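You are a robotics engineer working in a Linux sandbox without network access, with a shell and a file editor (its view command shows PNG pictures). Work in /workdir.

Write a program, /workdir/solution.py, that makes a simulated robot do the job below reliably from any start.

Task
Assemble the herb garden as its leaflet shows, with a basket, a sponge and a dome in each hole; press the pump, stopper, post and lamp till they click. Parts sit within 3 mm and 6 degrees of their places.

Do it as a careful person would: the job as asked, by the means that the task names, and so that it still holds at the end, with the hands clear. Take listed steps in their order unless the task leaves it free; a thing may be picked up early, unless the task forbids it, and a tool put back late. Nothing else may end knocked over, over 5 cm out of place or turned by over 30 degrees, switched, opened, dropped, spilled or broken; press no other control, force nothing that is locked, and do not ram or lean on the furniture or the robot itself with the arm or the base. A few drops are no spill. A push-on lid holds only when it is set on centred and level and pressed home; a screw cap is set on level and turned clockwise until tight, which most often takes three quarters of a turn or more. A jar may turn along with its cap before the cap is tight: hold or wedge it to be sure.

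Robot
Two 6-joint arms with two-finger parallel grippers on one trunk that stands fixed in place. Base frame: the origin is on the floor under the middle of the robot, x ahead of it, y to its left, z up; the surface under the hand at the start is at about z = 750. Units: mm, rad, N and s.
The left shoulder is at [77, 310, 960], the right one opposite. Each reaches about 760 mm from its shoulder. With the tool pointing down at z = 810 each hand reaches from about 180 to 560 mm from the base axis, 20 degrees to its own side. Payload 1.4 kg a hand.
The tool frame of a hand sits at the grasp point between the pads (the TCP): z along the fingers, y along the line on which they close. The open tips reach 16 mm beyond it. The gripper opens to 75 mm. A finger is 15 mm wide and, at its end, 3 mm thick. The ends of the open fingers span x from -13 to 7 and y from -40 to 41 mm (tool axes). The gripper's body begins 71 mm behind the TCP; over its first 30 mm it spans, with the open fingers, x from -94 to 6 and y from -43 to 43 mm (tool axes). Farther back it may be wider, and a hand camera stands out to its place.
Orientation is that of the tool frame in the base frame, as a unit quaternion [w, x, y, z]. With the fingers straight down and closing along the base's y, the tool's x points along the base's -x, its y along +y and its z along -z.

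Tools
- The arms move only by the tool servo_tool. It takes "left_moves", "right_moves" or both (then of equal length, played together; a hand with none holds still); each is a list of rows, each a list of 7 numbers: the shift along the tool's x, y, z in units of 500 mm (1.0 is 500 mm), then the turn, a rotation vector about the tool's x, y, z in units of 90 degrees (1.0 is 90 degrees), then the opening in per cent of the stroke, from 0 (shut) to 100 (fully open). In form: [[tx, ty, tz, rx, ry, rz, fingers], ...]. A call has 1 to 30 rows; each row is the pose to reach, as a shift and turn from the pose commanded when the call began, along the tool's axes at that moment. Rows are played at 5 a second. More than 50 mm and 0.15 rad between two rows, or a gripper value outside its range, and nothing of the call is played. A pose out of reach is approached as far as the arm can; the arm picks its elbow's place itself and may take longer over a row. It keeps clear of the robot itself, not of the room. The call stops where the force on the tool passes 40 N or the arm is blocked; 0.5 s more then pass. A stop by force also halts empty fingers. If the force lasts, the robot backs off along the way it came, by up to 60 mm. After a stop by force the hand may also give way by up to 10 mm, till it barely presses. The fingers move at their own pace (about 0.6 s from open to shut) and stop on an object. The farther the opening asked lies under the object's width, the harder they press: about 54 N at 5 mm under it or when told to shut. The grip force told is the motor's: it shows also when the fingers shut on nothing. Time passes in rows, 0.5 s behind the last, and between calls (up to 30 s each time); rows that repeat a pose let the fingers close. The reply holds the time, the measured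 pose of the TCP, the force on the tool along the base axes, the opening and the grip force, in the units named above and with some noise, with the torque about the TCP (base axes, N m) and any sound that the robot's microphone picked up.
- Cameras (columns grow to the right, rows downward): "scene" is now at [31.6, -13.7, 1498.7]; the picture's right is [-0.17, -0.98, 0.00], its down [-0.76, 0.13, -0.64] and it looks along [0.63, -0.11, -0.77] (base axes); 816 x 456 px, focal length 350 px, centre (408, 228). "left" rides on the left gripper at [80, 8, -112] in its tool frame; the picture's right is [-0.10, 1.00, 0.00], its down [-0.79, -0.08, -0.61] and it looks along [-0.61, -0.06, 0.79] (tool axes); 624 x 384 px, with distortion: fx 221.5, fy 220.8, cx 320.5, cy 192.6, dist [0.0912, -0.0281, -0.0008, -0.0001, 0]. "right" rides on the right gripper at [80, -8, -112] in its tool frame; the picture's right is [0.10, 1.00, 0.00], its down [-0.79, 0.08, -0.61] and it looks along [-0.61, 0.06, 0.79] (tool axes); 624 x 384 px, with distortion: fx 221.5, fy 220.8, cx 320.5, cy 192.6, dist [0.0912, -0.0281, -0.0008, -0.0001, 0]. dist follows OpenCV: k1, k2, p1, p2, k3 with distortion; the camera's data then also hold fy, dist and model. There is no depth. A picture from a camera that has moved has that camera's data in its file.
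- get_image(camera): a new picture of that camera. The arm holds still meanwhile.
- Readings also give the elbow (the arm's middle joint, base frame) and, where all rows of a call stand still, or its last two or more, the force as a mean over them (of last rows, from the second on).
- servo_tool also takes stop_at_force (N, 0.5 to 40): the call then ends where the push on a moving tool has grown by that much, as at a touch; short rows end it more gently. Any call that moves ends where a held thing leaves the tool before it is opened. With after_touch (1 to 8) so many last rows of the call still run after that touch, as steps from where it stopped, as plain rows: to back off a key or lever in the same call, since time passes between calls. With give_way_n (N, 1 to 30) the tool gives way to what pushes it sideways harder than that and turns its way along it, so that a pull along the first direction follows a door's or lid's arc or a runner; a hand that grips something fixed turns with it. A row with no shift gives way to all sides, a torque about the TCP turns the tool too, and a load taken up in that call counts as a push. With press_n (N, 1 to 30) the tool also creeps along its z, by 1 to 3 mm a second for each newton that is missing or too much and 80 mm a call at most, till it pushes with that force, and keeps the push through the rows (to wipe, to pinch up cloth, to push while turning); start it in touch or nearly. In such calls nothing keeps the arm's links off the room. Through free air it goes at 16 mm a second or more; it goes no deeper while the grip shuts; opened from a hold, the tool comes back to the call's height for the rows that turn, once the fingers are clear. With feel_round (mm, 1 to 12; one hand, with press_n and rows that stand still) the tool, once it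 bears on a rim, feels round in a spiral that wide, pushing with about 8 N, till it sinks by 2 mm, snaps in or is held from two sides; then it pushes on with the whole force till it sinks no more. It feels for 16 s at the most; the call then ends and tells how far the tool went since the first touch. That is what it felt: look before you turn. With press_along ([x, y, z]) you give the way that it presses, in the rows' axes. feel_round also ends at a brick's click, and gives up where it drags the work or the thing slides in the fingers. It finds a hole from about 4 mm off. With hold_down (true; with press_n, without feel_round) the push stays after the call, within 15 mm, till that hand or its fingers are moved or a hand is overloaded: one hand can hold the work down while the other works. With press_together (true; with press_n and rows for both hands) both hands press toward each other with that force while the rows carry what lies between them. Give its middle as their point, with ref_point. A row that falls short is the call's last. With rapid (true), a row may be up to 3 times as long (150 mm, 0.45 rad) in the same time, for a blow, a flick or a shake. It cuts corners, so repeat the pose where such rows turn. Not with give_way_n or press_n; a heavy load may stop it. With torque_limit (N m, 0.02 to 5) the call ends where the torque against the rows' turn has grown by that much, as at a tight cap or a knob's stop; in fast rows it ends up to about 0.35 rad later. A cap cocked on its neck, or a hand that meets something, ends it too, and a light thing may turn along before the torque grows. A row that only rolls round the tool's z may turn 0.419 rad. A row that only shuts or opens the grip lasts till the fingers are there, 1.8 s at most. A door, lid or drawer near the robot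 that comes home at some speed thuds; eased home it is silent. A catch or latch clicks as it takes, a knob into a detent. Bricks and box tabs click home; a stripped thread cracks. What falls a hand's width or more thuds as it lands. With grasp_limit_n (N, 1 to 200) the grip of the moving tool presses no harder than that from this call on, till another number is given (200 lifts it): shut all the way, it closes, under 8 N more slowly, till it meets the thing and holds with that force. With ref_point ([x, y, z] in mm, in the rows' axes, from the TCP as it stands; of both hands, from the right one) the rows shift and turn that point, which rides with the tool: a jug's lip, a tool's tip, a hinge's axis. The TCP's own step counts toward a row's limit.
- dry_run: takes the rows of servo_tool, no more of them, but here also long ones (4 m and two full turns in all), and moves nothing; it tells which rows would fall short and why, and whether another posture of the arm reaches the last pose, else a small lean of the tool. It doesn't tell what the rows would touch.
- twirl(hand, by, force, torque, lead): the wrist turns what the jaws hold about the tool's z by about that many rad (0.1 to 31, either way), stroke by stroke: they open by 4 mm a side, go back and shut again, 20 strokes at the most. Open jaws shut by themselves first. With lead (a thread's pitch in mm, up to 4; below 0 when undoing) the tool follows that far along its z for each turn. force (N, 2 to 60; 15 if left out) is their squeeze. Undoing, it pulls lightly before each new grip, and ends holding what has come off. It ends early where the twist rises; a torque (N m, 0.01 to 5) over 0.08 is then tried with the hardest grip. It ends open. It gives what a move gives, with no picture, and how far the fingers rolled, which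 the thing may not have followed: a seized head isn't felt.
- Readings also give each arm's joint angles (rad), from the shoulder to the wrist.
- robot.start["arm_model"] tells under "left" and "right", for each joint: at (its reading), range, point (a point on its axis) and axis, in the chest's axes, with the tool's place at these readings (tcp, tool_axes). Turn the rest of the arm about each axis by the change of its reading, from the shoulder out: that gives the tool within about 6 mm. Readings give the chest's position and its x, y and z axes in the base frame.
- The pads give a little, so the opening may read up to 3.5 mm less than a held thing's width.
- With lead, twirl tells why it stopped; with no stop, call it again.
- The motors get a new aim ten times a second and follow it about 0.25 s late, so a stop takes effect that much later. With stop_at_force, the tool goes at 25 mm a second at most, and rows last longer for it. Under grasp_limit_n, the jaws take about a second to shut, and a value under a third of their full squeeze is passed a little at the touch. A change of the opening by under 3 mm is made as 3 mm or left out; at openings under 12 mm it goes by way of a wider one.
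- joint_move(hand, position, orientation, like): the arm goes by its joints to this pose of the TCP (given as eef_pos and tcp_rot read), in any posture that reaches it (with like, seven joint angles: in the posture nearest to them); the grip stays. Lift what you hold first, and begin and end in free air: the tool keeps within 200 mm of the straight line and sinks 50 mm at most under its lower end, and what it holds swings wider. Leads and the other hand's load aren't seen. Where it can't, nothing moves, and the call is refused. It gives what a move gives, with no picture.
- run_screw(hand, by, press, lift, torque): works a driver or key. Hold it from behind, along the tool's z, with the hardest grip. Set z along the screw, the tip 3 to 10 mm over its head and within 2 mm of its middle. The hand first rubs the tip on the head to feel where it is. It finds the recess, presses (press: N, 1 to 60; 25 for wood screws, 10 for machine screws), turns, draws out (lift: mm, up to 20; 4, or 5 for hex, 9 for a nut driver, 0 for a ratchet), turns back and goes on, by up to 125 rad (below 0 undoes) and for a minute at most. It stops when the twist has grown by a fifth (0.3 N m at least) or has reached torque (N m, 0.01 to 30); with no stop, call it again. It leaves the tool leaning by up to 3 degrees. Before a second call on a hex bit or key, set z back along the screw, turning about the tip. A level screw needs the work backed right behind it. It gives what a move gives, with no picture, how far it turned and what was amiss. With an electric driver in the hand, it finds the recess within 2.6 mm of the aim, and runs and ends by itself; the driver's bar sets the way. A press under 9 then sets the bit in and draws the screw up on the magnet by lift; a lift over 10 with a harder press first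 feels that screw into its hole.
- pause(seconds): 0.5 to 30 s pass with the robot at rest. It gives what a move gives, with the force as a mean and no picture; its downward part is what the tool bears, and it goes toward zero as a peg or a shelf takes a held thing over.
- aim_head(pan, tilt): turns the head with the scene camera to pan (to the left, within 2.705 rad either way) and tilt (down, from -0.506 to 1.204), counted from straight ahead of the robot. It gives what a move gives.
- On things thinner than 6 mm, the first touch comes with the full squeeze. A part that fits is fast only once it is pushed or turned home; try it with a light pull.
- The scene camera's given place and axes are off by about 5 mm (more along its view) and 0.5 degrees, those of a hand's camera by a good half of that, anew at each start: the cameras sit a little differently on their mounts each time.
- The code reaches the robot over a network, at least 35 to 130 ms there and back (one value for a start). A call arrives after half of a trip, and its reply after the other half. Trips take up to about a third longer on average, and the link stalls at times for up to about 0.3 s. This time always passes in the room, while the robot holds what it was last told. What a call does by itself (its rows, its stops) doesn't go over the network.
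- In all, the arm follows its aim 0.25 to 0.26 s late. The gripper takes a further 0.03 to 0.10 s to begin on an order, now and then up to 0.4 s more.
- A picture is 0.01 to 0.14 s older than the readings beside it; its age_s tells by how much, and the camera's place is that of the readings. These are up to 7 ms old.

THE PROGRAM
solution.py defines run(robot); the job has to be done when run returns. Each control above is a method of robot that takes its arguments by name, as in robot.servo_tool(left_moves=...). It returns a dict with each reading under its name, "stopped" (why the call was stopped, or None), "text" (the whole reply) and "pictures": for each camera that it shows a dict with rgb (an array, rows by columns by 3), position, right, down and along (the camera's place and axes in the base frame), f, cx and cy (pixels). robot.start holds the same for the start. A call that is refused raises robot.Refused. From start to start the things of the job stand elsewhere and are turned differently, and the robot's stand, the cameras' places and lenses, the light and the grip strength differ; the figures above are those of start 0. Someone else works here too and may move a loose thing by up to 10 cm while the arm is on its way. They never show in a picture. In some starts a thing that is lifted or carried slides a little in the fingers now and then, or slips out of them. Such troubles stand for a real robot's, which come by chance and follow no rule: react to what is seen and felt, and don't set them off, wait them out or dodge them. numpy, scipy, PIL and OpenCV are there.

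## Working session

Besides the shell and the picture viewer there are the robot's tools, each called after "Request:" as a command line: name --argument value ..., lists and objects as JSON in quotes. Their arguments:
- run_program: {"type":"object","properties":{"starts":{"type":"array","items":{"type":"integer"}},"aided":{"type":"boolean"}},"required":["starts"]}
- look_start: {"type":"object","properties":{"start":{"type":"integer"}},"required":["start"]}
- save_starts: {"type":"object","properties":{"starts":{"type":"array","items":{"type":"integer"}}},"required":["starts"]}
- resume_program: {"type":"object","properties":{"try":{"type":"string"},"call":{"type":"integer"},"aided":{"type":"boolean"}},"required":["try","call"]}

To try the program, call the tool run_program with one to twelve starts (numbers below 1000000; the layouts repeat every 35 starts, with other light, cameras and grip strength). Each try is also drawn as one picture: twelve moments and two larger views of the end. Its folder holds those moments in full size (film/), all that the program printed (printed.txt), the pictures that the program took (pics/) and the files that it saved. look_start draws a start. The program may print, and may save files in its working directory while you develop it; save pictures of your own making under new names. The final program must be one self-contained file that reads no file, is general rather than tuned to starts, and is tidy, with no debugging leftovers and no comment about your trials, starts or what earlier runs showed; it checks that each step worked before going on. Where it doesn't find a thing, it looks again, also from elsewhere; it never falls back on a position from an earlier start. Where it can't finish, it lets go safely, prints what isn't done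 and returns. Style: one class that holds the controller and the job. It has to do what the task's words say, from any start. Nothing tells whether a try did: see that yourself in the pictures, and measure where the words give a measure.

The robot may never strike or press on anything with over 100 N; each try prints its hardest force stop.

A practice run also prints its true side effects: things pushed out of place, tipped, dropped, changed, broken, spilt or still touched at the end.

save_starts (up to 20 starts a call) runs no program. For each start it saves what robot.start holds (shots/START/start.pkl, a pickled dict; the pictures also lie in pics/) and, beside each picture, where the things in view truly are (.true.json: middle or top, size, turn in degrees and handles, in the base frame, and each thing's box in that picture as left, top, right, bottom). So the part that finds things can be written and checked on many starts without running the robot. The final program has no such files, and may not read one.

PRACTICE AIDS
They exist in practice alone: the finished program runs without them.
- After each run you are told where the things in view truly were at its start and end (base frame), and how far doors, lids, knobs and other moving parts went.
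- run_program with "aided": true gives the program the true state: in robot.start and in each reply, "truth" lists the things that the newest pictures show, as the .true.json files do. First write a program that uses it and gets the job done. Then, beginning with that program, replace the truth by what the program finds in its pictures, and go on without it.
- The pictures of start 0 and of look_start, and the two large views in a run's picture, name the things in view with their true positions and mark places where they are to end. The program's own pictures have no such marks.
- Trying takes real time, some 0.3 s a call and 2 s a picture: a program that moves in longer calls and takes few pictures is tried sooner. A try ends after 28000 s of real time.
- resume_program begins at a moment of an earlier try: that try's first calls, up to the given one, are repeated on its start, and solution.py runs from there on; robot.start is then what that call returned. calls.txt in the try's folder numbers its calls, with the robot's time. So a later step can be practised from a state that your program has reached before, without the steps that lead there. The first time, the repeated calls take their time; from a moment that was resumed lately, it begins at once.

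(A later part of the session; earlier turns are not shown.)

```bash
cd /workdir; cat src/g_hands.py
```

```text
    # ---------------------------------------------------------------------------- planning

    @staticmethod
    def grasp(thing, side, tilt):
        """The tool's pose in a part's frame when it faces the part from this side."""
        grip, angle = GRIPS[thing.kind], np.radians(tilt)
        return shift(0, grip.y, grip.tip + 6 * np.cos(angle) + 7 * abs(np.sin(angle))) @ tool(side, tilt) @ inv(PINCH)

    @staticmethod
    def alike(thing):
        """The turns about its axis that leave a part looking the same."""
        return [spin(angle) for angle in range(0, 360, KINDS[thing.kind].repeat or 15)]

    @staticmethod
    def bearing(arm, place):
        """Direction from the shoulder to a place, in degrees."""
        return np.degrees(np.arctan2(*(place - shoulder(arm.sign))[1::-1]))

    def strain(self, arm, T, lift):
        """How awkward a tool pose and the one above it are for the arm; infinite if out of reach."""
        low, high = [self.joints_for(arm, shift(z=z) @ T) for z in (0, lift)]
        free = min(leeway(low), leeway(high))
        cramped = max(0, 220 - np.linalg.norm((apply(T, -WRIST_TO_TOOL[:3, 3]) - shoulder(arm.sign))[:2])) / 20
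        return np.inf if free < .08 else 30 * max(0, .35 - free) + abs(low[5]) + 2 * abs(low[4] - np.pi / 2) + cramped

    def crowding(self, arm, T, opening, lift, ignore=()):
        """How near the open hand comes to things on its way down to T; infinite if it would touch one."""
        gap = min(self.room(arm, shift(z=z) @ T, opening, ignore=[*ignore, self.other(arm)]) for z in (0, lift / 2, lift))
        return np.inf if gap < 1 else max(0, 7 - gap)

    def best_turn(self, arm, thing, T, grasp, opening, lift):
        """Of the turns that leave the part at T looking the same, the handiest one, as (cost, turn)."""
        best = (np.inf, None)
        for cost, turned in sorted([(self.strain(arm, T @ turned @ grasp, lift), turned) for turned in self.alike(thing)],
                                   key=first):
            if cost < best[0]:
                best = min(best, (cost + self.crowding(arm, T @ turned @ grasp, opening, lift, [thing]), turned), key=first)
        return best

    def seat_turn(self, arm, thing, target, grasp, width):
        grip = GRIPS[thing.kind]
        return self.best_turn(arm, thing, shift(z=max(grip.stages[-1][0], 0)) @ target, grasp, width + 12, grip.hover + 20)

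    def plan(self, thing, target):
        """The handiest arm, grasp and turn for taking a part to the target pose, or None."""
        best = (np.inf, None)
        for tilt, arm, (side, width) in itertools.product(range(0, 50, 6), self.arms, GRIPS[thing.kind].widths.items()):
            cost, grasp = tilt / 6 + (arm is not self.last_arm), self.grasp(thing, side, tilt)
            if cost < best[0]:
                taking, before = self.best_turn(arm, thing, self.where(thing), grasp, width + 16, 45)
                if cost + taking < best[0]:
                    putting, after = self.seat_turn(arm, thing, target, grasp, width)
                    if cost + taking + putting < best[0]:
                        best = cost + taking + putting, Record(arm=arm, grasp=before @ grasp, width=width, turn=after @ inv(before))
        return best[1]

    def choose(self, kind, base, seats):
        """The next loose part, its seat and the plan for it.

        A part that lies on the tank goes first, then the side of the last arm; far seats go before near ones.
        """
        side = self.last_arm.sign
        loose = sorted(self.loose(kind), key=lambda thing: (distance(thing.T, self.tank.T) > 150, side * thing.T[1, 3]))
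        for thing, seat in itertools.product(loose, sorted(seats, key=lambda seat: (self.where(base) @ seat)[:2, 3] @ (-1, side))):
            plan = self.plan(thing, self.where(base) @ seat)
            if plan is not None:
                plan.base, plan.seat = base, seat
                return thing, plan
        raise RuntimeError(f'no {kind} can be taken to its seat')

    def plan_press(self, thing):
        """The handiest arm for pressing on a seated part, and the tool's pose in the part's frame."""
        (top, opening), best = PRESSED[thing.kind], (np.inf, None, None)
        for tilt, arm, yaw in itertools.product(range(0, 45, 5), self.arms, range(0, 360, 30)):
            touch = shift(z=top) @ tool(yaw, tilt) @ inv(FINGERTIPS)
            cost = tilt / 4 + 2 * (arm is not self.last_arm) + self.strain(arm, self.where(thing) @ touch, 40)
            if cost < best[0]:
                best = min(best, (cost + self.crowding(arm, self.where(thing) @ touch, opening, 40, [thing]), arm, touch), key=first)
        if best[1] is None:
            raise RuntimeError(f'the {thing.kind} cannot be reached')
        return best[1:]

    def viewpoint(self, arm, place, sight, yaw, ignore=()):
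        """The handiest tool pose from about this direction that has the place at a point of sight, as (cost, pose)."""
        best = (np.inf, None)
        for tilt, off in itertools.product((12, 22, 34, 46), (0, -20, 20, -40, 40)):
            T = pose(place) @ tool(yaw + off, tilt) @ inv(sight)
            cost = tilt / 10 + abs(off) / 10 + self.strain(arm, T, 0)
            if cost < best[0] and self.room(arm, T, 75, ignore=ignore) > 25:
                best = cost, T
        return best

    # ---------------------------------------------------------------------------- looking

    def peer(self, place):
        """Looks at a place with the free hand that gets there best, else with the head."""
        options = [(*self.viewpoint(arm, place, AHEAD, self.bearing(arm, place), self.arms), arm)
                   for arm in self.arms if arm.held is None]
        _, T, arm = min(options, key=first)
        if T is None:
            return self.overview()
        self.use(arm)
        self.travel(arm, T, grip=75)
        return self.look(arm)

    def overview(self):
        for arm in self.arms:
            self.park(arm)
        return self.look(self.head)

    def seek(self, kind):
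        """Looks for the missing things of a kind, with the head and then with the hands from place to place."""
        if kind not in DARK:
            self.discover(self.overview(), [kind], [WORKSPACE])
        last = [thing.last_seen[:2, 3] for thing in self.missing(kind) if thing.last_seen is not None]
        places = last + [tray.T[:2, 3] for tray in self.all('tray')][::-1]
        around = itertools.product((260, 400, 540), range(-600, 400, 190))
        for place in places + sorted(map(np.array, around), key=lambda other: np.linalg.norm(other - (places or [0])[0])):
            if self.missing(kind):
                self.discover(self.peer(np.r_[place, TABLE + 50]), [kind], [(place, 170)])
        if self.missing(kind):
            raise RuntimeError(f'a {kind} is nowhere to be seen')

    def confirm(self, view, thing):
        """Makes sure that a loose thing is where it is thought to be. If it is not, looks round for it and raises an error."""
        self.note('confirm %s %.2f' % (thing.kind, self.likeness(view, thing)))
        if self.likeness(view, thing) > .4:
            return
        before = thing.T
        self.loosen(thing, None)
        self.discover(view, [thing.kind], [(before[:2, 3], 130)])
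        if thing.T is None:
            thing.mistaken.append(before)
        if thing.T is None or distance(thing.T, before) > 12 or np.linalg.norm(to_twist(inv(before) @ thing.T)[3:]) > .2:
            raise RuntimeError(f'the {thing.kind} is not where it was')

    def check_tank(self, eyes):
        """Looks with these cameras and makes sure that the tank has stayed in its place."""
        for eye in eyes:
            view = self.look(eye)
            matches = [thing.match for thing in (self.tank, *self.all('deck'))
                       if thing.match is not None and among(self.tank, (thing, thing.holder))]
            if max(matches, default=1) < .4 and eye is not self.head and not (eye.held and eye.held.kind in WATCHED):
                self.confirm(view, self.tank)

    def watch(self, arm, place):
        """Brings the other hand to look at a place from the side. Gives the cameras that see the place."""
        other = self.other(arm)
        T = self.viewpoint(other, place, BETWEEN_FINGERS, 80 * other.sign)[1]
        if T is None:
            return [arm, self.head]
        self.travel(other, T, grip=75)
        return [arm, other, self.head]

    def astray(self, view, thing):
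        """The pose in which a view shows a part out of its seat, or None if it sits there."""
        seated, middle = thing.T, shift(z=thing.core[1])
        self.refit(view, thing, FREE, middle)
        seen, likeness = self.where(thing), self.likeness(view, thing)
        off, thing.T = to_twist(inv(seated @ middle) @ thing.T @ middle), seated
        self.note('seated %s %.2f -> %.2f %s %s' % (thing.kind, self.likeness(view, thing), likeness, off[:3], np.degrees(off[3:])))
        tipped = np.hypot(*off[3:5]) * thing.core[0] * (thing.kind == 'deck')
        return seen if likeness < .3 or np.hypot(*off[:2]) > 4 or off[2] + tipped > GRIPS[thing.kind].proud else None

    # ---------------------------------------------------------------------------- handling

    def take(self, thing, plan):
        """Grips a thing where it stands."""
        arm, above = plan.arm, shift(z=40)
        self.use(arm)
        self.travel(arm, above @ thing.T @ plan.grasp, shake=True, grip=min(75, plan.width + 20))
        for _ in range(3):
            self.confirm(self.look(arm), thing)
            goal = thing.T @ plan.grasp
            if np.linalg.norm(self.miss(arm, above @ goal)[:2]) < 5:
                break
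            self.settle(arm, above @ goal, 2)
        self.glide(arm, goal, exact=True)
        self.note('down', arm, goal)
        if self.miss(arm, goal)[2] > 10:
            raise RuntimeError(f'the fingers met something over the {thing.kind}')
        self.squeeze(arm, 0, GRIPS[thing.kind].force)
        if abs(self.opening(arm) - plan.width) > 6:
            raise RuntimeError(f'the fingers missed the {thing.kind}')
        slid = to_twist(inv(self.hand(arm) @ PINCH) @ goal @ PINCH) * (1, 0, 1, 0, 1, 0)
        plan.origin, thing.T = thing.T, PINCH @ from_twist(slid) @ inv(PINCH) @ inv(plan.grasp)
        thing.holder, arm.held, arm.hold, arm.plan = arm, thing, self.opening(arm), plan
        pinch = inv(thing.T) @ PINCH
        arm.pinch = pose(pinch[:3, 3]) @ spin(heading(pinch @ spin(90)) - 90)
        self.forget(thing, covariance(GRIPPED, arm.pinch))
        thing.drift = covariance(CREEPING, arm.pinch)
        if thing.kind in RACKED:
            thing.shape = KINDS[thing.kind].shape

    def let_go(self, arm, height=40):
        self.relax(arm)
        self.loosen(arm.held, self.where(arm.held))
        self.squeeze(arm, min(75, arm.hold + 15))
        self.rise(arm, height)

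    def put_back(self, arm):
        """Sets the held part down where it was taken from."""
        thing, place = arm.held, arm.plan.origin
        self.travel(arm, shift(z=35) @ place @ inv(thing.T), shake=True)
        self.look(arm)
        self.settle(arm, shift(z=25) @ place @ inv(thing.T), 1.2, thing.T)
        self.glide(arm, place @ inv(thing.T))
        self.let_go(arm)

    def insert(self, arm):
        """Takes the held part to its seat and lowers it into it. Where it meets a rim, it tries again a little aside."""
        thing, plan, grip = arm.held, arm.plan, GRIPS[arm.held.kind]
        hover, eyes = grip.hover, [arm]

        def goal(x, y, z):
            return shift(x, y, z) @ self.where(plan.base) @ plan.seat @ plan.turn @ inv(thing.T)
        if self.strain(arm, goal(0, 0, 0), hover + 15) == np.inf:
            self.put_back(arm)
            raise RuntimeError(f'the seat of the {thing.kind} is out of reach')
        self.travel(arm, goal(0, 0, hover + 15), shake=True)
        if thing.kind in WATCHED:
            eyes = self.watch(arm, apply(self.where(plan.base) @ plan.seat, (0, 0, 22)))
        self.check_tank(eyes)
        for x, y in GROPING:
            for _ in range(3):
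                self.settle(arm, goal(x, y, hover), grip.play, thing.T)
                self.check_tank(eyes)
                self.note('hover', arm, goal(x, y, hover), thing.T)
                if np.hypot(*self.miss(arm, goal(x, y, hover), thing.T)[:2]) < 1.5 * grip.play:
                    break
            for z, limit in grip.stages:
                self.glide(arm, goal(x, y, z))
                self.note('in %d' % z, arm, goal(x, y, 0), thing.T)
                miss = self.miss(arm, goal(x, y, 0), thing.T)
                if miss[2] > limit or thing.kind == 'deck' and np.hypot(*miss[3:5]) > .015:
                    break
            else:
                return
            self.glide(arm, goal(x, y, hover))
        raise RuntimeError(f'the {thing.kind} does not go into its seat')

    def leave_seated(self, arm):
        """Lets go of the inserted part, which from now on counts as sitting in its seat."""
        thing, seat = arm.held, self.where(arm.plan.base) @ arm.plan.seat
        height = np.clip(self.where(thing)[2, 3] - seat[2, 3], 0, GRIPS[thing.kind].proud)
        self.let_go(arm, 85 if thing.kind == 'post' else 40)
        thing.T, thing.holder, thing.drift = inv(self.tank.T) @ seat, self.tank, covariance(SEATED)
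        self.forget(thing, covariance([.7, .7, .05, 1e-4, 1e-4, .005]))
        self.placed = Record(thing=thing, seat=arm.plan.seat, height=height)

    def press(self, thing, height):
        """Presses with the fingertips on a part that stands this high in its seat, harder and harder until it clicks."""
        arm, touch = self.plan_press(thing)
        self.use(arm)
        self.travel(arm, shift(z=height + 25) @ self.where(thing) @ touch, shake=True, grip=PRESSED[thing.kind][1])
        self.look(arm)
        goal, clicks, down = self.where(thing) @ touch, self.clicks, np.array([0, 0, -1])
        self.settle(arm, shift(z=height + 10) @ goal, 1.5, FINGERTIPS)
        self.glide(arm, shift(z=height) @ goal)
        load = np.r_[down, np.cross(goal[:3, :3] @ FINGERTIPS[:3, 3], down)]
        bend = jacobian(arm.sign, self.joints_for(arm, goal)).T @ load / STIFFNESS
        for force in (4, 10, 15, 19, 23, 27, 31, 35)[:None if thing.kind in CLICKING else 3]:
            q = self.joints_for(arm, shift(z=np.clip(self.miss(arm, goal, FINGERTIPS)[2], 0, height)) @ goal)
            self.send(arm, self.rows_through(arm, [q + force * bend], 12))
            self.note('press %d' % force, arm, goal, FINGERTIPS)
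            if self.clicks > clicks or self.miss(arm, goal, FINGERTIPS)[2] < -10:
                break
        self.send(arm, self.rows_through(arm, [q], 10))
        self.glide(arm, shift(z=height + 30) @ goal)

    def clicked(self, thing):
        return self.clicks > CLICKING.index(thing.kind)

    def secure(self, seats):
        """Checks the part just placed and presses it home. Takes its seat off the list, or counts it as loose again."""
        thing, height = self.placed.thing, self.placed.height
        seen = self.astray(self.look(self.last_arm), thing)
        if seen is not None:
            seen = self.astray(self.peer(apply(self.where(thing), (0, 0, thing.core[1]))), thing)
        centred = seen is None or np.linalg.norm((seen - self.where(thing))[:2, 3]) < 4
        if centred and thing.kind in CLICKING:
            for _ in range(2):
                if not self.clicked(thing):
                    self.press(thing, height)
            seen = None if self.clicked(thing) else self.where(thing) @ shift(z=height)
        elif centred and seen is not None and thing.kind in PRESSED:
            self.press(thing, height)
            seen = self.astray(self.look(self.last_arm), thing)
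        if seen is not None:
            self.note('ASTRAY')
            self.loosen(thing, seen)
            return
        seats[:] = [seat for seat in seats if seat is not self.placed.seat]
        if thing.kind == 'deck':
            self.tank.shape, self.tank.material, self.tank.core = COVERED_TANK, GREEN, (50, TANK_RIM)

    # ---------------------------------------------------------------------------- the tank

    def tank_way(self):
        """Poses by which the tank slides to the near end of the lane between the trays, its peg away."""
        right, left = sorted([tray.T[:2, 3] for tray in self.all('tray')], key=lambda place: place[1])
        near, lane = max(left[0] - 105, 270), (left[1] + right[1]) / 2
        now = np.r_[self.tank.T[:2, 3], wrap(heading(self.tank.T) + 90)]
        stops = [now, (near, lane + 22, 0)]
        if abs(now[2]) > 20:
            stops[1:1] = [(max(near, 340), lane, now[2]), (max(near, 340), lane, 0)]
        way = [point for a, b in zip(stops, stops[1:])
               for point in np.linspace(a, b, int(np.linalg.norm(np.subtract(a, b) * (1, 1, 2)) / 15) + 2)[1:]]
        return [shift(x, y, TABLE) @ spin(yaw - 90) for x, y, yaw in way]

    def plan_slide(self, way):
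        """The grasp of the tank's peg that follows the way farthest."""
        best, seated = (0, None), [thing for thing in self.things if thing.holder is self.tank]
        for tilt, arm, (side, width) in itertools.product(range(0, 50, 8), self.arms, GRIPS['tank'].widths.items()):
            grasp, ignore = self.grasp(self.tank, side, tilt), [self.tank, self.other(arm), *seated]
            cost = self.strain(arm, self.tank.T @ grasp, 40)
            if cost < np.inf and self.crowding(arm, self.tank.T @ grasp, 35, 40) < np.inf:
                reached = list(itertools.takewhile(lambda T: self.strain(arm, T @ grasp, 40) < np.inf
                                                   and self.room(arm, T @ grasp, 35, ignore=ignore) > 12, way))
                gain = len(reached) - (cost + tilt / 8) / 20
                best = max(best, (gain, Record(arm=arm, grasp=grasp, width=width, way=reached)), key=first)
        return best[1]

    def slide_tank(self):
        """Slides the tank by its peg to where both hands reach all of it."""
        tank = self.tank
        for _ in range(5):
            way = self.tank_way()
            if distance(tank.T, way[-1]) < 22 and abs(wrap(heading(tank.T) + 90)) < 7:
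                return
            plan = self.plan_slide(way)
            if plan is None:
                return
            self.note('slide %s %d/%d' % (plan.arm.name, len(plan.way), len(way)))
            self.take(tank, plan)
            arm, goal = plan.arm, plan.way[-1] @ inv(tank.T)
            self.send(arm, self.rows_through(arm, [self.joints_for(arm, T @ inv(tank.T)) for T in plan.way], 12))
            for _ in range(2):
                self.send(arm, self.rows_through(arm, [self.aim(arm) + .8 * (self.joints_for(arm, goal) - self.joints(arm))], 8))
                self.note('slid', arm, goal, tank.T)
            self.leave_tank(arm)
            self.confirm(self.look(arm), tank)

    def leave_tank(self, arm):
        self.let_go(arm)
        self.loosen(self.tank, shift(*self.tank.T[:2, 3], TABLE) @ spin(heading(self.tank.T)))

    # ----------------------------------------------------------------------------- the job

    def survey(self):
        """Finds the kit: the light things with the head, the small dark ones with a hand."""
        for arm in self.arms:
            self.park(arm)
        scene = self.snap(self.head)
        self.discover(scene, [kind for kind in KINDS if kind not in DARK])
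        self.match(scene, self.things)
        for kind in ('tray', 'tank'):
            if self.missing(kind):
                self.seek(kind)
        for arm in (self.right, self.left):
            self.use(arm)
            self.travel(arm, shift(330, self.tank.T[1, 3] - 130 * arm.sign, 940) @ tool(15 * arm.sign, 15), shake=True)
            self.look(arm)
        for tray in self.all('tray'):
            if any(distance(tray.T, dome.T) < 200 for dome in self.all('dome')):
                self.discover(self.peer(tray.T[:3, 3] + (75, 0, 60)), RACKED, [(tray.T[:2, 3], 145)])
        self.discover(scene, ['pump'])

    def fit(self, kind, base, seats):
        """Brings one part to one of the free seats."""
        for name in ('tank', kind):
            if self.missing(name):
                self.seek(name)
        arm = next((arm for arm in self.arms if arm.held is not None), None)
        if arm is None:
            if kind != 'lamp':
                self.slide_tank()
            thing, plan = self.choose(kind, self.all(base)[0], seats)
            self.take(thing, plan)
            arm = plan.arm
            self.rise(arm)
        self.use(arm)
        self.look(arm)
        self.insert(arm)
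        self.leave_seated(arm)

    def recover(self):
        """Brings the working hand clear of the things after a setback."""
        arm = self.last_moved
        if arm.held is self.tank:
            self.leave_tank(arm)
        else:
            self.relax(arm)
            if arm.held is None:
                self.squeeze(arm, min(75, self.opening(arm) + 15))
            self.rise(arm, 25)

    def persist(self, action, *arguments):
        """Does a thing, again after each setback up to a limit. Tells whether it was done."""
        for _ in range(5):
            try:
                if self.trouble is not None:
                    self.recover()
                action(*arguments)
                self.trouble = None
                return True
            except (RuntimeError, self.robot.Refused) as error:
                self.note('SETBACK %s' % error)
                self.trouble = error
        return False

    def withdraw(self):
        """Sets down what is still held and takes both hands clear."""
        for arm in self.arms:
            if arm.held is not None:
                self.use(arm)
                self.put_back(arm)
        for arm in self.arms:
            self.park(arm)

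    def assemble(self):
        todo = [(kind, base, list(seats)) for kind, base, seats in STEPS]
        going = self.persist(self.survey)
        for kind, base, seats in todo:
            for _ in range(len(seats) + 4):
                if going and seats:
                    going = self.persist(self.fit, kind, base, seats) and self.persist(self.secure, seats)
            going = going and not seats
        if not going:
            left = ', '.join(f'{len(seats)} x {kind}' for kind, _, seats in todo if seats)
            print(f'Not done: {left} ({self.trouble or "a part does not stay in its seat"}).')
        self.persist(self.withdraw)
```

```bash
cd /workdir; cat src/b_shapes.py src/c_camera.py
```

```text
# --------------------------------------------------------------------------------- shapes

# Log brightness, log red/green and log blue/green of each material, then their spreads.
# LIT stands for the brighter, upward side of a crease within one material.
WHITE, BLACK, SLATE, GREEN, BLUE, BROWN, CLEAR, WOOD, STEEL, LIT = range(10)
TONE, SPREAD = np.split(np.float32([
    [5.3, .05, -.07, .40, .10, .12], [3.6, .08, -.08, .65, .13, .16], [4.0, .04, -.04, .60, .10, .15],
    [4.5, -.45, -.52, .60, .22, .25], [4.7, -.36, .33, .60, .22, .25], [3.7, .29, -.30, .55, .13, .17],
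    [5.0, -.05, -.03, .45, .17, .17], [5.0, .24, -.43, .45, .11, .13], [4.7, .06, -.08, .50, .15, .18],
    [7.0, 0, 0, .5, 99, 99]]), 2, 1)


def circle(radius, z, x=0.0, y=0.0):
    angle = np.arange(36) * 2 * np.pi / 36
    return np.c_[x + radius * np.cos(angle), y + radius * np.sin(angle), np.full(36, float(z))]


def oblong(width, depth, z, x=0.0, y=0.0, corner=0.0):
    points = []
    for k, (a, b) in enumerate(((1, 1), (-1, 1), (-1, -1), (1, -1))):
        for angle in (np.linspace(0, 1, 6 if corner else 1) + k) * np.pi / 2:
            points.append((x + a * (width / 2 - corner) + corner * np.cos(angle),
                           y + b * (depth / 2 - corner) + corner * np.sin(angle), z))
    return np.array(points, float)


def hull(points):
    """Planes of the convex body round the points."""
    return np.unique(ConvexHull(np.reshape(points, (-1, 3))).equations.round(4), axis=0)


def loft(rings, material, rims=None, sides=True, hole=False, crease=False, solid=True, step=3.0):
    """Edges and body of the surface through rings listed from the bottom up.

    An edge point holds its place, direction, the normals of its two faces, whether it shows as
    a crease, and its material. Of the rings, only those in rims give edges.
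    """
    A = np.array(rings)
    B = np.roll(A, -1, 1)
    walls = unit(np.cross(B[:-1] - A[:-1] + B[1:] - A[1:], A[1:] - A[:-1] + B[1:] - B[:-1]))
    up = np.zeros_like(A[:1]) + (0, 0, 1)
    faces = np.concatenate([-up, -walls if hole else walls, up])
    lines = [(A[i], B[i], faces[i], faces[i + 1], crease and i == len(A) - 1)
             for i in (range(len(A)) if rims is None else rims)]
    if sides and not hole:
        lines += [(A[i], A[i + 1], np.roll(wall, 1, 0), wall, False) for i, wall in enumerate(walls)]
    edges = []
    for *line, creased in lines:
        for a, b, one, other in zip(*line):
            count = max(1, int(np.linalg.norm(b - a) / step + 0.53))
            edges += [np.r_[a + (k + .5) / count * (b - a), unit(b - a), one, other, creased, material]
                      for k in range(count)]
    thinned = A[:, ::3] if A.shape[1] > 24 else A
    return Record(edges=np.reshape(edges, (-1, 14)), hulls=[hull(thinned)] if solid and not hole else [])


def block(width, depth, low, high, material, x=0.0, y=0.0, corner=0.0, **options):
    return loft([oblong(width, depth, z, x, y, corner) for z in (low, high)], material, **options)


def lathe(profile, material, x=0.0, y=0.0, **options):
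    return loft([circle(radius, z, x, y) for radius, z in profile], material, **options)


def without(shape, x, y):
    """The shape less its edges within these ranges of x and y, where two faces run into one."""
    inside = (np.digitize(shape.edges[:, 0], x) == 1) & (np.digitize(shape.edges[:, 1], y) == 1)
    return Record(edges=shape.edges[~inside], hulls=shape.hulls, radius=shape.radius)


def frame(width, depth, wall, low, high):
    """Four walls that hide things and can be hit, but give no edges."""
    plain = dict(material=WHITE, rims=(), sides=False)
    return join(*[part for side in (-.5, .5) for part in (
        block(width - wall, wall, low, high, y=side * (depth - wall), **plain),
        block(wall, depth - wall, low, high, x=side * (width - wall), **plain))])


def join(*parts):
    edges = np.vstack([part.edges for part in parts])
    return Record(edges=edges, hulls=[h for part in parts for h in part.hulls],
                  radius=np.linalg.norm(edges[:, :3], axis=1).max(initial=0))


# ------------------------------------------------------------------------------- pictures

EDGE_WEIGHT = .4  # neighbouring edge points share their errors
EDGE_BIAS = 1.2  # pixels by which blur and glare may swell or shrink a thing all round


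def tone(rgb):
    log = np.log(rgb + 8)
    return np.stack([log.mean(-1), log[..., 0] - log[..., 1], log[..., 2] - log[..., 1]], -1)


def unlike(tones, material):
    """How far tones lie from a material's, in units of its spread."""
    return np.sqrt(((tones - TONE[material]) / SPREAD[material]) ** 2 @ np.ones(3, np.float32))


def balance(picture):
    """Gains of red, green and blue that give the trays' wood its usual colour, or None without wood."""
    rgb = cv2.blur(picture['rgb'].astype(np.float32), (5, 5))[::3, ::3].reshape(-1, 3)
    tones = tone(rgb)
    lit, warmth = tones[:, 0] > 4.2, tones[:, 1] - tones[:, 2]
    grey = np.median(tones[lit & (warmth < np.percentile(warmth[lit], 50))], 0)
    wood = rgb[(unlike(tones - (grey - TONE[WHITE]) * (0, 1, 1), WOOD) < 2.2) & (warmth > grey[1] - grey[2] + .4)]
    return np.float32((195, 154, 99) / np.median(wood, 0)) if len(wood) > 600 else None


def read_picture(picture, gains=1):
    u, _, v = np.linalg.svd(np.array([picture['right'], picture['down'], picture['along']], float).T)
    told = pose(picture['position'], u @ v)
    rgb = cv2.GaussianBlur(picture['rgb'].astype(np.float32), (0, 0), 0.7) * gains
    tones = tone(rgb)
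    return Record(rgb=rgb, far=np.array([unlike(tones, material) for material in range(len(TONE))]), told=told, T=told,
                  focal=np.array([picture['f'], picture.get('fy', picture['f'])]),
                  centre=np.array([picture['cx'], picture['cy']]), dist=picture.get('dist', np.zeros(5)))


def project(view, points):
    """Pixels of points given in the camera's frame."""
    depth = np.maximum(points[..., 2], 1)
    x, y = points[..., 0] / depth, points[..., 1] / depth
    k1, k2, p1, p2, k3 = view.dist
    r = np.minimum(x * x + y * y, 3.0)
    gain = 1 + r * (k1 + r * (k2 + r * k3))
    return np.stack([x * gain + 2 * p1 * x * y + p2 * (r + 2 * x * x),
                     y * gain + p1 * (r + 2 * y * y) + 2 * p2 * x * y], -1) * view.focal + view.centre


def in_picture(view, pixels):
    return ((pixels > 4) & (pixels < np.array(view.rgb.shape[1::-1]) - 5)).all(-1)


def sample(image, pixels):
    grid = pixels.reshape(-1, pixels.shape[-2], 2).astype(np.float32)
    values = cv2.remap(image, grid, None, cv2.INTER_LINEAR, borderMode=cv2.BORDER_REPLICATE)
    return values.reshape(*pixels.shape[:-1], -1)


def hidden(points, eye, hulls, margin):
    """Which points lie behind one of the convex bodies, grown by the margin."""
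    covered = np.zeros(len(points), bool)
    for planes in hulls:
        along = (points - eye) @ planes[:, :3].T + 1e-9
        cut = (margin - planes[:, :3] @ eye - planes[:, 3]) / along
        covered |= np.where(along < 0, cut, 0).max(1, initial=0) < np.where(along > 0, cut, 1).min(1, initial=1)
    return covered


def clearance(points, hulls):
    """Least distance from the points to the convex bodies; negative inside."""
    return min([(points @ planes[:, :3].T + planes[:, 3]).max(1).min() for planes in hulls], default=np.inf)


def outline(view, shape, T, covers=()):
    """Edge points that show of a shape at T, with the covers (shape, pose) in the way.

    Poses are in the camera's frame. The normals are in pixels and point into the material.
    """
    edges, eye = shape.edges, inv(T)[:3, 3]
    sight = unit(eye - edges[:, :3])
    one, other = (edges[:, 6:9] * sight).sum(1), (edges[:, 9:12] * sight).sum(1)
    creased = (edges[:, 12] > 0) & (one > .15) & (other > .15)
    index = np.flatnonzero(creased | ((one > 0) != (other > 0)))
    seen = apply(T, edges[index, :3])
    index = index[(seen[:, 2] > 20) & in_picture(view, project(view, seen))]
    index = index[~hidden(edges[index, :3], eye, shape.hulls, -0.4)]
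    for cover, place in covers:
        if len(index):
            back = inv(place)
            index = index[~hidden(apply(back @ T, edges[index, :3]), back[:3, 3], cover.hulls, 0.8)]
    points, along, one, other = np.split(edges[index, :12], 4, 1)
    creased, bend = creased[index], (one * other).sum(1, keepdims=True)
    along = np.where(bend > .8, unit(np.cross(one + other, sight[index])), along)
    inward = np.where(creased[:, None], other * bend - one, -one - other)
    pixels = project(view, apply(T, points))
    normals = unit(project(view, apply(T, points + .1 * along)) - pixels)[:, ::-1] * (-1, 1)
    normals *= np.sign(((project(view, apply(T, points + .1 * inward)) - pixels) * normals).sum(1))[:, None]
    return Record(index=index, points=points, pixels=pixels, normals=normals,
                  material=np.where(creased, LIT, edges[index, 13]).astype(int))


def find_edges(view, line, reach):
    """For each outline point the offset (pixels) to the fitting edge nearby, and its weight."""
    steps = np.arange(-reach - 1.5, reach + 1.6, .5)
    across = line.pixels[:, None] + steps[:, None] * line.normals[:, None]
    along = (line.normals[:, ::-1] * (-1, 1))[:, None]
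    colour = sum(sample(view.rgb, across + k * along) for k in (-1, 0, 1)) / 3
    far = unlike(tone(colour), line.material[:, None])
    contrast = np.linalg.norm(colour[:, 4:] - colour[:, :-4], axis=-1)
    before, middle, after = contrast[:, :-2], contrast[:, 1:-1], contrast[:, 2:]
    weight = np.clip((middle - 5) / 20, 0, 1) * np.clip((far[:, :-6] - far[:, 6:]) / .2, 0, 1)
    weight *= (middle >= before) & (middle > after)
    best = np.arange(len(weight)), (weight * middle ** .3 * np.exp(-.5 * (steps[3:-3] / reach) ** 2)).argmax(1)
    curve = np.minimum(before[best] - 2 * middle[best] + after[best], -1e-6)
    return np.clip(steps[3:-3][best[1]] + .25 * (before[best] - after[best]) / curve, -reach, reach), weight[best]


def unlike_at(view, material, pixels):
    columns, rows = np.moveaxis(np.clip(pixels + .5, 0, np.array(view.rgb.shape[1::-1]) - 1).astype(int), -1, 0)
    return view.far[material, rows, columns]


def filling(view, material, pixels):
    """How well each set of pixels shows the material, from 0 to 1."""
    return (in_picture(view, pixels) / (1 + (unlike_at(view, material, pixels) / 1.7) ** 4)).mean(-1)


def agreement(view, line, pixels, gap):
    """How well the outline would fit at each set of pixels, from 0 to 1."""
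    inner = unlike_at(view, line.material, pixels + gap * line.normals)
    outer = unlike_at(view, line.material, pixels - gap * line.normals)
    alike = np.where(line.material == LIT, .5, 1 / (1 + (inner / 2.2) ** 4))
    return (alike * np.tanh(np.maximum(outer - inner, 0)) * in_picture(view, pixels)).mean(-1)


def slopes(view, line, T):
    """Pixels that each outline point moves along its normal per twist of the shape, and of the camera."""
    seen = apply(T, line.points)
    pull = np.stack([((project(view, seen + step) - line.pixels) * line.normals).sum(1)
                     for step in .01 * np.eye(3)], 1) / .01
    own = pull @ T[:3, :3]
    return np.c_[own, np.cross(line.points, own)], -np.c_[pull, np.cross(seen, pull)]


def trusted(weight, misfit, reach):
    return weight / (1 + (misfit * 2.5 / reach) ** 2) ** 2


def robust_step(slope, offset, weight, reach, prior, drift):
    """The step that best explains the offsets, outliers aside, and the information it rests on.

    prior is the information held before, about a point from which the estimate is off by drift.
    """
    step = np.zeros(len(prior))
    for _ in range(4):
        weighted = slope.T * trusted(weight, offset - slope @ step, reach)
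        total = prior + weighted @ slope
        step = np.linalg.solve(total, weighted @ offset - prior @ drift)
    return step, total
```

```bash
cd /workdir; cat src/e_see.py
```

```text
# -------------------------------------------------------------------------------- the job

# Spreads of a part's pose: shifts in mm and turns in rad, in its own frame.
STANDING = np.array([.35, .35, .001, 1e-5, 1e-5, .004])  # from one picture to the next
UNSURE = np.array([8, 8, .01, 1e-4, 1e-4, .12])
SEATED = np.array([.05, .05, .05, 1e-4, 1e-4, 1e-4])
FREE = np.array([4, 4, 4, .1, .1, .1])
# Those of a held part, at the pinch: y runs from finger to finger and z upward.
GRIPPED = np.array([1.2, .4, 1.2, .008, .02, .01])
CREEPING = np.array([.1, .05, .7, .001, .008, .002])  # from one picture to the next
SLIPPED = np.array([.8, .2, 5, .004, .08, .004])
HEAD_ERROR = np.array([5, 5, 7, .009, .009, .009])
GROPING = [(0, 0), (0, 0), *circle(1.8, 0)[::9, :2]]
DARK = ('basket', 'sponge', 'pump')
WORKSPACE = (420, -150), (250, 520)  # middle and extent
PLAY = np.array([3, 3, 3, .003, .004, .004, .006, .006, .006])  # of an arm's foot and joints


class HerbGarden:
    """Controls both arms and assembles the herb garden.

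    One filter holds the errors of the three cameras and the poses of all things. Each of them
    has a slot in doubt, their common covariance.
    """

    def __init__(self, robot):
        self.robot, self.reading, self.doubt = robot, robot.start, np.zeros((0, 0))
        self.head = Record(name='scene', held=None, gains=[], state=np.zeros(6), slot=self.new_slot(covariance(HEAD_ERROR)))
        self.arms = self.left, self.right = self.new_arm('left', -1), self.new_arm('right', 1)
        self.kit = [Record(kind=name, shape=RACKED.get(name, kind.shape), material=kind.material, core=kind.core,
                           T=None, holder=None, match=None, last_seen=None, mistaken=[],
                           drift=covariance(STANDING), slot=self.new_slot(covariance(UNSURE)))
                    for name, kind in KINDS.items() for _ in range(kind.count)]
        self.tank = next(thing for thing in self.kit if thing.kind == 'tank')
        self.last_arm = self.last_moved = self.right
        self.clicks, self.placed, self.trouble = 0, None, None

    def new_slot(self, doubt):
        self.doubt = block_diag(self.doubt, doubt)
        return slice(len(self.doubt) - len(doubt), len(self.doubt))

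    def forget(self, thing, doubt):
        """Marks a thing's pose as known only within this covariance."""
        self.doubt[thing.slot], self.doubt[:, thing.slot] = 0, 0
        self.doubt[thing.slot, thing.slot] = doubt

    def new_arm(self, name, sign):
        """An arm's state is what its readings miss: joint offsets, a shift of its foot, and joint play."""
        arm = Record(name=name, sign=sign, state=np.zeros(15), mount=MOUNTS[name], mount_looks=0, gains=[], held=None,
                     mount_weight=np.diag([1 / 3] * 3 + [1 / .004] * 3) ** 2, grip=75.0, hold=0, pinch=None, plan=None)
        arm.command = self.read_pose(arm)
        arm.last_seen = backward(sign, arm.command)
        tip = jacobian(sign, backward(sign, pose((400, -200 * sign, 830)) @ tool(0, 0)))[:3] / 7
        offsets = np.eye(6) / .05 ** 2 + tip.T @ tip
        arm.slot = self.new_slot(block_diag(np.linalg.inv(offsets), np.diag(PLAY ** 2)))
        return arm

    # ---------------------------------------------------------------- where everything is

    def read_pose(self, arm):
        w, x, y, z = self.reading[arm.name + '_tcp_rot']
        return pose(self.reading[arm.name + '_eef_pos'], Rotation.from_quat([x, y, z, w]).as_matrix())

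    def opening(self, arm):
        return self.reading[arm.name + '_opening']

    @staticmethod
    def fading(arm, q):
        """The share of the joint play last seen that still holds at these joint angles."""
        return np.exp(-(np.linalg.norm(q - arm.last_seen) / .9) ** 2)

    def true_pose(self, arm, q, state=None):
        state = arm.state if state is None else state
        play = self.fading(arm, q) * state[6:]
        return pose(play[:3]) @ forward(arm.sign, q + state[:6] + play[3:])

    def joints_for(self, arm, T):
        """The joint readings at which the tool truly stands at T."""
        play = self.fading(arm, backward(arm.sign, T) - arm.state[:6]) * arm.state[6:]
        return backward(arm.sign, pose(-play[:3]) @ T) - arm.state[:6] - play[3:]

    def joints(self, arm):
        return backward(arm.sign, self.read_pose(arm))

    def hand(self, arm):
        return self.true_pose(arm, self.joints(arm))

    def where(self, thing):
        """A thing's pose is kept relative to its holder: a hand, the tank or nothing."""
        if thing.holder is None:
            return thing.T
        return (self.hand(thing.holder) if self.is_held(thing) else self.where(thing.holder)) @ thing.T

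    def is_held(self, thing):
        return among(thing.holder, self.arms)

    def other(self, arm):
        return self.left if arm is self.right else self.right

    @property
    def things(self):
        """The things of the kit whose places are known."""
        return [thing for thing in self.kit if thing.T is not None and (thing.holder is not self.tank or self.tank.T is not None)]

    def missing(self, kind):
        return [thing for thing in self.kit if thing.kind == kind and thing.T is None]

    def loosen(self, thing, T):
        """Notes that a thing is on its own at about this pose, or at an unknown one."""
        if self.is_held(thing):
            thing.holder.held = None
        thing.last_seen, thing.T, thing.holder = self.where(thing), T, None
        if T is not None:
            self.forget(thing, covariance(UNSURE if lean(T) < 2 else FREE, level(T)))
            thing.drift = covariance(STANDING, level(T))

    def all(self, kind):
        return [thing for thing in self.things if thing.kind == kind]

    def loose(self, kind):
        return [thing for thing in self.all(kind) if thing.holder is None]

    def floor(self, places, tanks=()):
        """Height of the table or tray under each place, or of the floor or deck of a given tank."""
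        height = np.full(np.shape(places)[:-1], TABLE)
        floors = [(tray.T, (140, 160), TRAY_FLOOR) for tray in self.all('tray')]
        floors += [(tank.T, (116, 63), 6 if tank.shape is TANK else 74) for tank in tanks]
        for T, extent, z in floors:
            local = (np.asarray(places)[..., :2] - T[:2, 3]) @ T[:2, :2]
            height = np.where((np.abs(local) < extent).all(-1), TABLE + z, height)
        return height

    # ----------------------------------------------------------------------------- seeing

    def eye_pose(self, view, state):
        if view.eye is self.head:
            return view.told @ from_twist(state)
        return self.true_pose(view.eye, view.q, state) @ view.eye.mount

    def in_view(self, view, thing):
        """A thing's pose in the camera's frame."""
        if thing.holder is view.eye:
            return inv(view.eye.mount) @ thing.T
        return inv(view.T) @ self.where(thing)

    def covers(self, view):
        """All that may hide something in this view, as (thing or None, shape, pose in the camera's frame)."""
        found = [(thing, thing.shape, self.in_view(view, thing)) for thing in self.things if thing.shape.hulls]
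        for arm in self.arms:
            T, body = (inv(arm.mount), PALM) if arm is view.eye else (inv(view.T) @ self.hand(arm), HAND)
            found += [(None, body, T), *[(None, FINGERS[side], T @ shift(y=side * self.opening(arm) / 2)) for side in FINGERS]]
        return found

    @staticmethod
    def trace(view, thing, T, covers):
        """Outline of a thing at T, less what the covers hide."""
        def apart(shape, place):
            ranges = np.linalg.norm([T[:3, 3], place[:3, 3]], axis=1)
            halves = np.arcsin(np.minimum(np.array([thing.shape.radius, shape.radius]) / ranges, 1))
            return np.arccos(np.clip(T[:3, 3] @ place[:3, 3] / ranges.prod(), -1, 1)) > halves.sum()
        near = [(shape, place) for other, shape, place in covers
                if other is None or other is not thing and not apart(shape, place)]
        return outline(view, thing.shape, T, near)

    def snap(self, eye):
        """Takes a picture and places its camera by what is known so far."""
        picture = self.robot.get_image(camera=eye.name)['pictures'][eye.name]
        gains = balance(picture) if len(eye.gains) < 3 else None
        if gains is not None:
            eye.gains.append(gains)
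        view = read_picture(picture, np.mean(eye.gains, 0) if eye.gains else 1)
        view.eye = eye
        for arm in self.arms:
            if arm.held is not None and arm is not eye:
                self.age(arm, self.joints(arm))
        if eye is not self.head:
            view.q, view.opening = backward(eye.sign, view.told @ inv(MOUNTS[eye.name])), self.opening(eye)
            self.age(eye, view.q)
            if eye.held is None and view.opening > 50 and eye.mount_looks < 6:
                self.match_fingers(view)
        view.T = self.eye_pose(view, eye.state)
        return view

    def age(self, arm, q):
        """Lets what is known of an arm's play fade, now that it has moved on to these joint angles."""
        kept = np.r_[np.ones(6), np.full(9, self.fading(arm, q))]
        stirred = min(.15, .01 + 10 * np.linalg.norm(q - arm.last_seen))
        arm.state, arm.last_seen = arm.state * kept, q
        self.doubt[arm.slot] *= kept[:, None]
        self.doubt[:, arm.slot] *= kept
        self.doubt[arm.slot, arm.slot] += np.diag(np.r_[np.full(6, 1e-7), PLAY ** 2 * (1 + stirred - kept[6:] ** 2)])

    def match_fingers(self, view):
        """Finds where the camera really sits on the hand from the open fingers in its picture."""
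        arm, mount = view.eye, view.eye.mount
        for reach in (12, 9, 6, 4, 3, 2) if arm.mount_looks < 2 else (3, 2):
            rows = []
            for side, finger in FINGERS.items():
                T = inv(mount) @ shift(y=side * view.opening / 2)
                line = outline(view, finger, T)
                rows.append(np.c_[slopes(view, line, T)[1], np.transpose(find_edges(view, line, reach))][line.pixels[:, 1] < 250])
            slope, offset, weight = np.split(np.vstack(rows), (6, 7), 1)
            step, total = robust_step(slope, offset[:, 0], weight[:, 0], reach, arm.mount_weight, to_twist(inv(arm.mount) @ mount))
            mount = mount @ from_twist(step)
        arm.mount, arm.mount_weight, arm.mount_looks = mount, total / (3 if arm.mount_looks < 2 else 1), arm.mount_looks + 1

    def sweep(self, view, things, doubt, pivot, count):
        """The twist about a pivot in the camera's frame, within the doubt, that best lays these things on the picture."""
        covers = self.covers(view)
        placed = [(thing, self.in_view(view, thing)) for thing in things]
        lines = [(self.trace(view, thing, T, covers), T) for thing, T in placed]
        points = np.vstack([np.zeros((0, 3))] + [apply(inv(pivot) @ T, line.points) for line, T in lines])
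        if len(points) < 20:
            return np.zeros(6)
        some = np.linspace(0, len(points) - 1, min(250, len(points))).astype(int)
        line = Record(normals=np.vstack([line.normals for line, _ in lines])[some],
                      material=np.concatenate([line.material for line, _ in lines])[some])
        root, random, best = np.linalg.cholesky(doubt), np.random.default_rng(0), np.zeros((1, 6))
        for count, width, gap in ((count, 1.3, 3), (600, .4, 2.5), (400, .15, 2)):
            tries = np.vstack([best, best[np.arange(count) % len(best)] + width * random.normal(size=(count, 6))])
            moves = tries @ root.T
            moved = points[some] @ Rotation.from_rotvec(-moves[:, 3:]).as_matrix() + moves[:, None, :3]
            scores = agreement(view, line, project(view, apply(pivot, moved)), gap) * (1 - .004 * (tries ** 2).sum(1))
            best = tries[np.argsort(-scores)[:10]]
        return root @ best[0]

    def measure(self, view, thing, covers, reach):
        """Slopes, offsets and weights of a thing's edges; sets its match from 0 to 1, or None if it is unseen."""
        T = self.in_view(view, thing)
        line, thing.match = self.trace(view, thing, T, covers), None
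        if len(line.points) < 10:
            return None
        offset, weight = find_edges(view, line, reach)
        thing.match = np.mean(weight * np.exp(-(offset / (.75 * reach)) ** 2))
        trust = trusted(weight * EDGE_WEIGHT, offset, reach) + 1e-9
        swelling = (1 - (1 + EDGE_BIAS ** 2 * trust.sum()) ** -.5) * trust / trust.sum()
        own, camera, offset = [rows - swelling @ rows for rows in (*slopes(view, line, T), offset)]
        return Record(thing=thing, line=line, own=own, camera=camera, offset=offset, weight=weight * EDGE_WEIGHT)

    def match_one(self, view, thing, doubt, reaches=(4, 3, 2, 2)):
        """Moves one thing alone until its outline lies on the picture's edges."""
        before = thing.T
        for reach in reaches:
            edges = self.measure(view, thing, self.covers(view), reach)
            if edges is not None:
                step, _ = robust_step(edges.own, edges.offset, edges.weight, reach, np.linalg.inv(doubt),
                                      to_twist(inv(before) @ thing.T))
                thing.T = thing.T @ from_twist(step)

    def sweep_eye(self, view, things):
        """The change of the camera's state, within its doubt, that best lays these things on the picture."""
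        eye = view.eye
        slope, doubt = derivative(lambda state: self.eye_pose(view, state), eye.state), self.doubt[eye.slot, eye.slot]
        spread = slope @ doubt @ slope.T
        twist = self.sweep(view, things, spread, np.eye(4), 8000 if np.trace(spread[3:, 3:]) > .001 else 1500)
        return doubt @ slope.T @ np.linalg.solve(spread, to_twist(inv(from_twist(twist))))

    def filter_rows(self, view, edges, eye_moves):
        """How a thing's edges move with each entry of the filter, their offsets and their weights."""
        thing, holder, own = edges.thing, edges.thing.holder, edges.own
        slope = np.zeros((len(own), len(self.doubt)))
        slope[:, thing.slot] = own
        if holder is not view.eye:
            slope[:, view.eye.slot] = edges.camera @ eye_moves
            if holder is self.tank:
                slope[:, holder.slot] = own @ derivative(lambda twist: from_twist(twist) @ thing.T, np.zeros(6))
            elif holder is not None:
                q = self.joints(holder)
                slope[:, holder.slot] = own @ derivative(lambda state: self.true_pose(holder, q, state) @ thing.T, holder.state)
        return slope, edges.offset, edges.weight * (thing.match > .25)

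    def match(self, view, things):
        """Moves the camera and the things until their outlines lie on the picture's edges. Tells whether they do."""
        eye, eyes, known = view.eye, [self.head, *self.arms], self.things
        poses, states, prior = [thing.T for thing in known], [other.state for other in eyes], np.linalg.inv(self.doubt)
        fixed, drift = [thing for thing in things if not self.is_held(thing)], np.zeros(len(prior))

        def move():
            for thing, T in zip(known, poses):
                thing.T = T @ from_twist(drift[thing.slot])
            for other, state in zip(eyes, states):
                other.state = state + drift[other.slot]
            view.T = self.eye_pose(view, eye.state)
        drift[eye.slot] = self.sweep_eye(view, fixed)
        for reach in (7, 5, 4, 3, 3, 2, 2):
            move()
            covers, eye_moves = self.covers(view), derivative(lambda state: self.eye_pose(view, state), eye.state)
            seen = [edges for thing in things for edges in [self.measure(view, thing, covers, reach)] if edges]
            if seen:
                rows = [self.filter_rows(view, edges, eye_moves) for edges in seen]
                step, total = robust_step(*map(np.concatenate, zip(*rows)), reach, prior, drift)
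                drift += step
        fitting = sum(len(edges.offset) for edges in seen if edges.thing.match > .4 and among(edges.thing, fixed))
        placed = fitting >= 60 if fixed else bool(seen)
        if placed:
            self.doubt = np.linalg.inv(total)
        drift *= placed
        move()
        return placed

    def refit(self, view, thing, spread, frame):
        """Tries poses round a thing's supposed one, spread in a frame on it. Tells whether one fits clearly better."""
        def shown():
            return len(self.trace(view, thing, self.in_view(view, thing), self.covers(view)).points) + 1
        before, score, count = thing.T, self.likeness(view, thing), shown()
        twist = self.sweep(view, [thing], covariance(spread), self.in_view(view, thing) @ frame, 2500)
        thing.T = before @ frame @ from_twist(twist) @ inv(frame)
        self.match_one(view, thing, covariance(spread, frame))
        surprise = np.linalg.norm(to_twist(inv(before @ frame) @ thing.T @ frame) / spread)
        if self.likeness(view, thing) * min(1, shown() / count) ** .5 > max(score + .07 + .02 * surprise, .4):
            return True
        thing.T = before
        return False

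    def look(self, eye):
        """Takes a picture and corrects all that is known by it."""
        view, load = self.snap(eye), eye.held
        for thing in self.things:
            self.doubt[thing.slot, thing.slot] += thing.drift
        if load is not None and self.refit(view, load, SLIPPED, eye.pinch):
            self.forget(load, covariance(GRIPPED, eye.pinch))
        if not self.match(view, self.things) and load is not None:
            self.match(view, [load])
        return view

    # ---------------------------------------------------------------------------- finding

    @staticmethod
    def core(thing):
        radius, height = thing.core
        return np.vstack([circle(radius, height)[::3], circle(radius / 2, height)[::6]])

    def search(self, view, thing, centre, extent):
        """Likely standing poses of a thing within the extent round a place, as (score, pose)."""
        back, big = inv(view.T), thing.core[0] > 30
        pitch = np.linalg.norm(view.T[:3, 3] - [*centre[:2], TABLE]) / view.focal[0] * (3 if big else 1.3)
        axes = [np.arange(c - e, c + e, pitch) for c, e in zip(centre, np.broadcast_to(extent, 2))]
        places = np.stack(np.meshgrid(*axes), -1).reshape(-1, 2)
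        places = np.c_[places, np.full(len(places), TABLE) if thing.kind in ('tray', 'tank') else self.floor(places, self.all('tank'))]
        colour = filling(view, thing.material, project(view, apply(back, places[:, None] + self.core(thing))))
        likely = colour > max(.15, .45 * colour.max())
        places, colour, found = places[likely], colour[likely], []
        tiles = places[:, :2] // (200 if big else 80)
        for tile in np.unique(tiles, axis=0):
            here = np.flatnonzero((tiles == tile).all(1))
            for yaw in range(0, KINDS[thing.kind].repeat or 1, 3 if big or thing.kind == 'lamp' else 10):
                line = outline(view, thing.shape, back @ pose(places[here].mean(0)) @ spin(yaw))
                if len(line.points) < 12:
                    continue
                some = np.linspace(0, len(line.points) - 1, min(70, len(line.points))).astype(int)
                pixels = project(view, apply(back, places[here, None] + apply(spin(yaw), line.points[some])))
                line = Record(normals=line.normals[some], material=line.material[some])
                scores = colour[here] * agreement(view, line, pixels, 2.5 if big else 1.5)
                found += [(scores[i], pose(places[here[i]]) @ spin(yaw)) for i in np.argsort(-scores)[:3 if big else 40]]
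        return found

    def likeness(self, view, thing):
        """How well a thing's edges and colour fit the picture where it is thought to be, from 0 to 1."""
        covers = self.covers(view)
        edges = self.measure(view, thing, covers, 2)
        if edges is None:
            return 0
        core = apply(self.in_view(view, thing), self.core(thing))
        for other, shape, place in covers:
            if other is not thing:
                core = core[~hidden(apply(inv(place), core), inv(place)[:3, 3], shape.hulls, 0)]
        pixels = project(view, core)
        pixels = pixels[in_picture(view, pixels)]
        colour = filling(view, thing.material, pixels) if len(pixels) > 3 else .6
        return (thing.match * agreement(view, edges.line, edges.line.pixels[None], 1.5)[0] * colour) ** (1 / 3)

    def is_taken(self, thing, T):
        """Whether the thing would stand within another one at T."""
        if thing.kind == 'tray':
            return any(distance(T, other.T) < 270 for other in self.all('tray') if other is not thing)
        radius, height = thing.core
        points = apply(T, np.vstack([circle(radius, z)[::6] for z in (height / 2, height)] + [[0, 0, height / 2]]))
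        return any(clearance(apply(inv(self.where(other)), points), other.shape.hulls) < 0 for other in self.things
                   if not among(thing, (other, other.holder)) and distance(T, self.where(other)) < 200)

    def find(self, view, thing, candidates):
        """Puts a missing thing at the best of the candidate poses, if one fits. Tells whether one did."""
        tried, best = [], (.45, None)
        for _, T in sorted(candidates, key=first, reverse=True):
            if any(distance(T, other) < 15 and abs(wrap(heading(T) - heading(other))) < 25 for other in tried):
                continue
            mistaken = view.eye is self.head and any(distance(T, other) < 15 for other in thing.mistaken)
            if not mistaken and not self.is_taken(thing, T):
                tried.append(T)
                thing.T = T
                self.match_one(view, thing, covariance(UNSURE, level(T)))
                best = max(best, (self.likeness(view, thing), thing.T), key=first)
            if len(tried) == 5:
                break
        thing.match, thing.T = best
        if thing.T is not None:
            self.loosen(thing, thing.T)
        return thing.T is not None

    def discover(self, view, kinds, areas=None):
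        """Looks in a view for the missing things of these kinds; in the areas (middle, extent), else where they belong."""
        for kind in kinds:
            usual = [WORKSPACE] if kind in ('tray', 'tank') else [(tray.T[:2, 3], 145) for tray in self.all('tray')]
            missing = self.missing(kind)
            candidates = missing and [entry for area in areas or usual for entry in self.search(view, missing[0], *area)]
            for thing in missing:
                if not self.find(view, thing, candidates):
                    break
```

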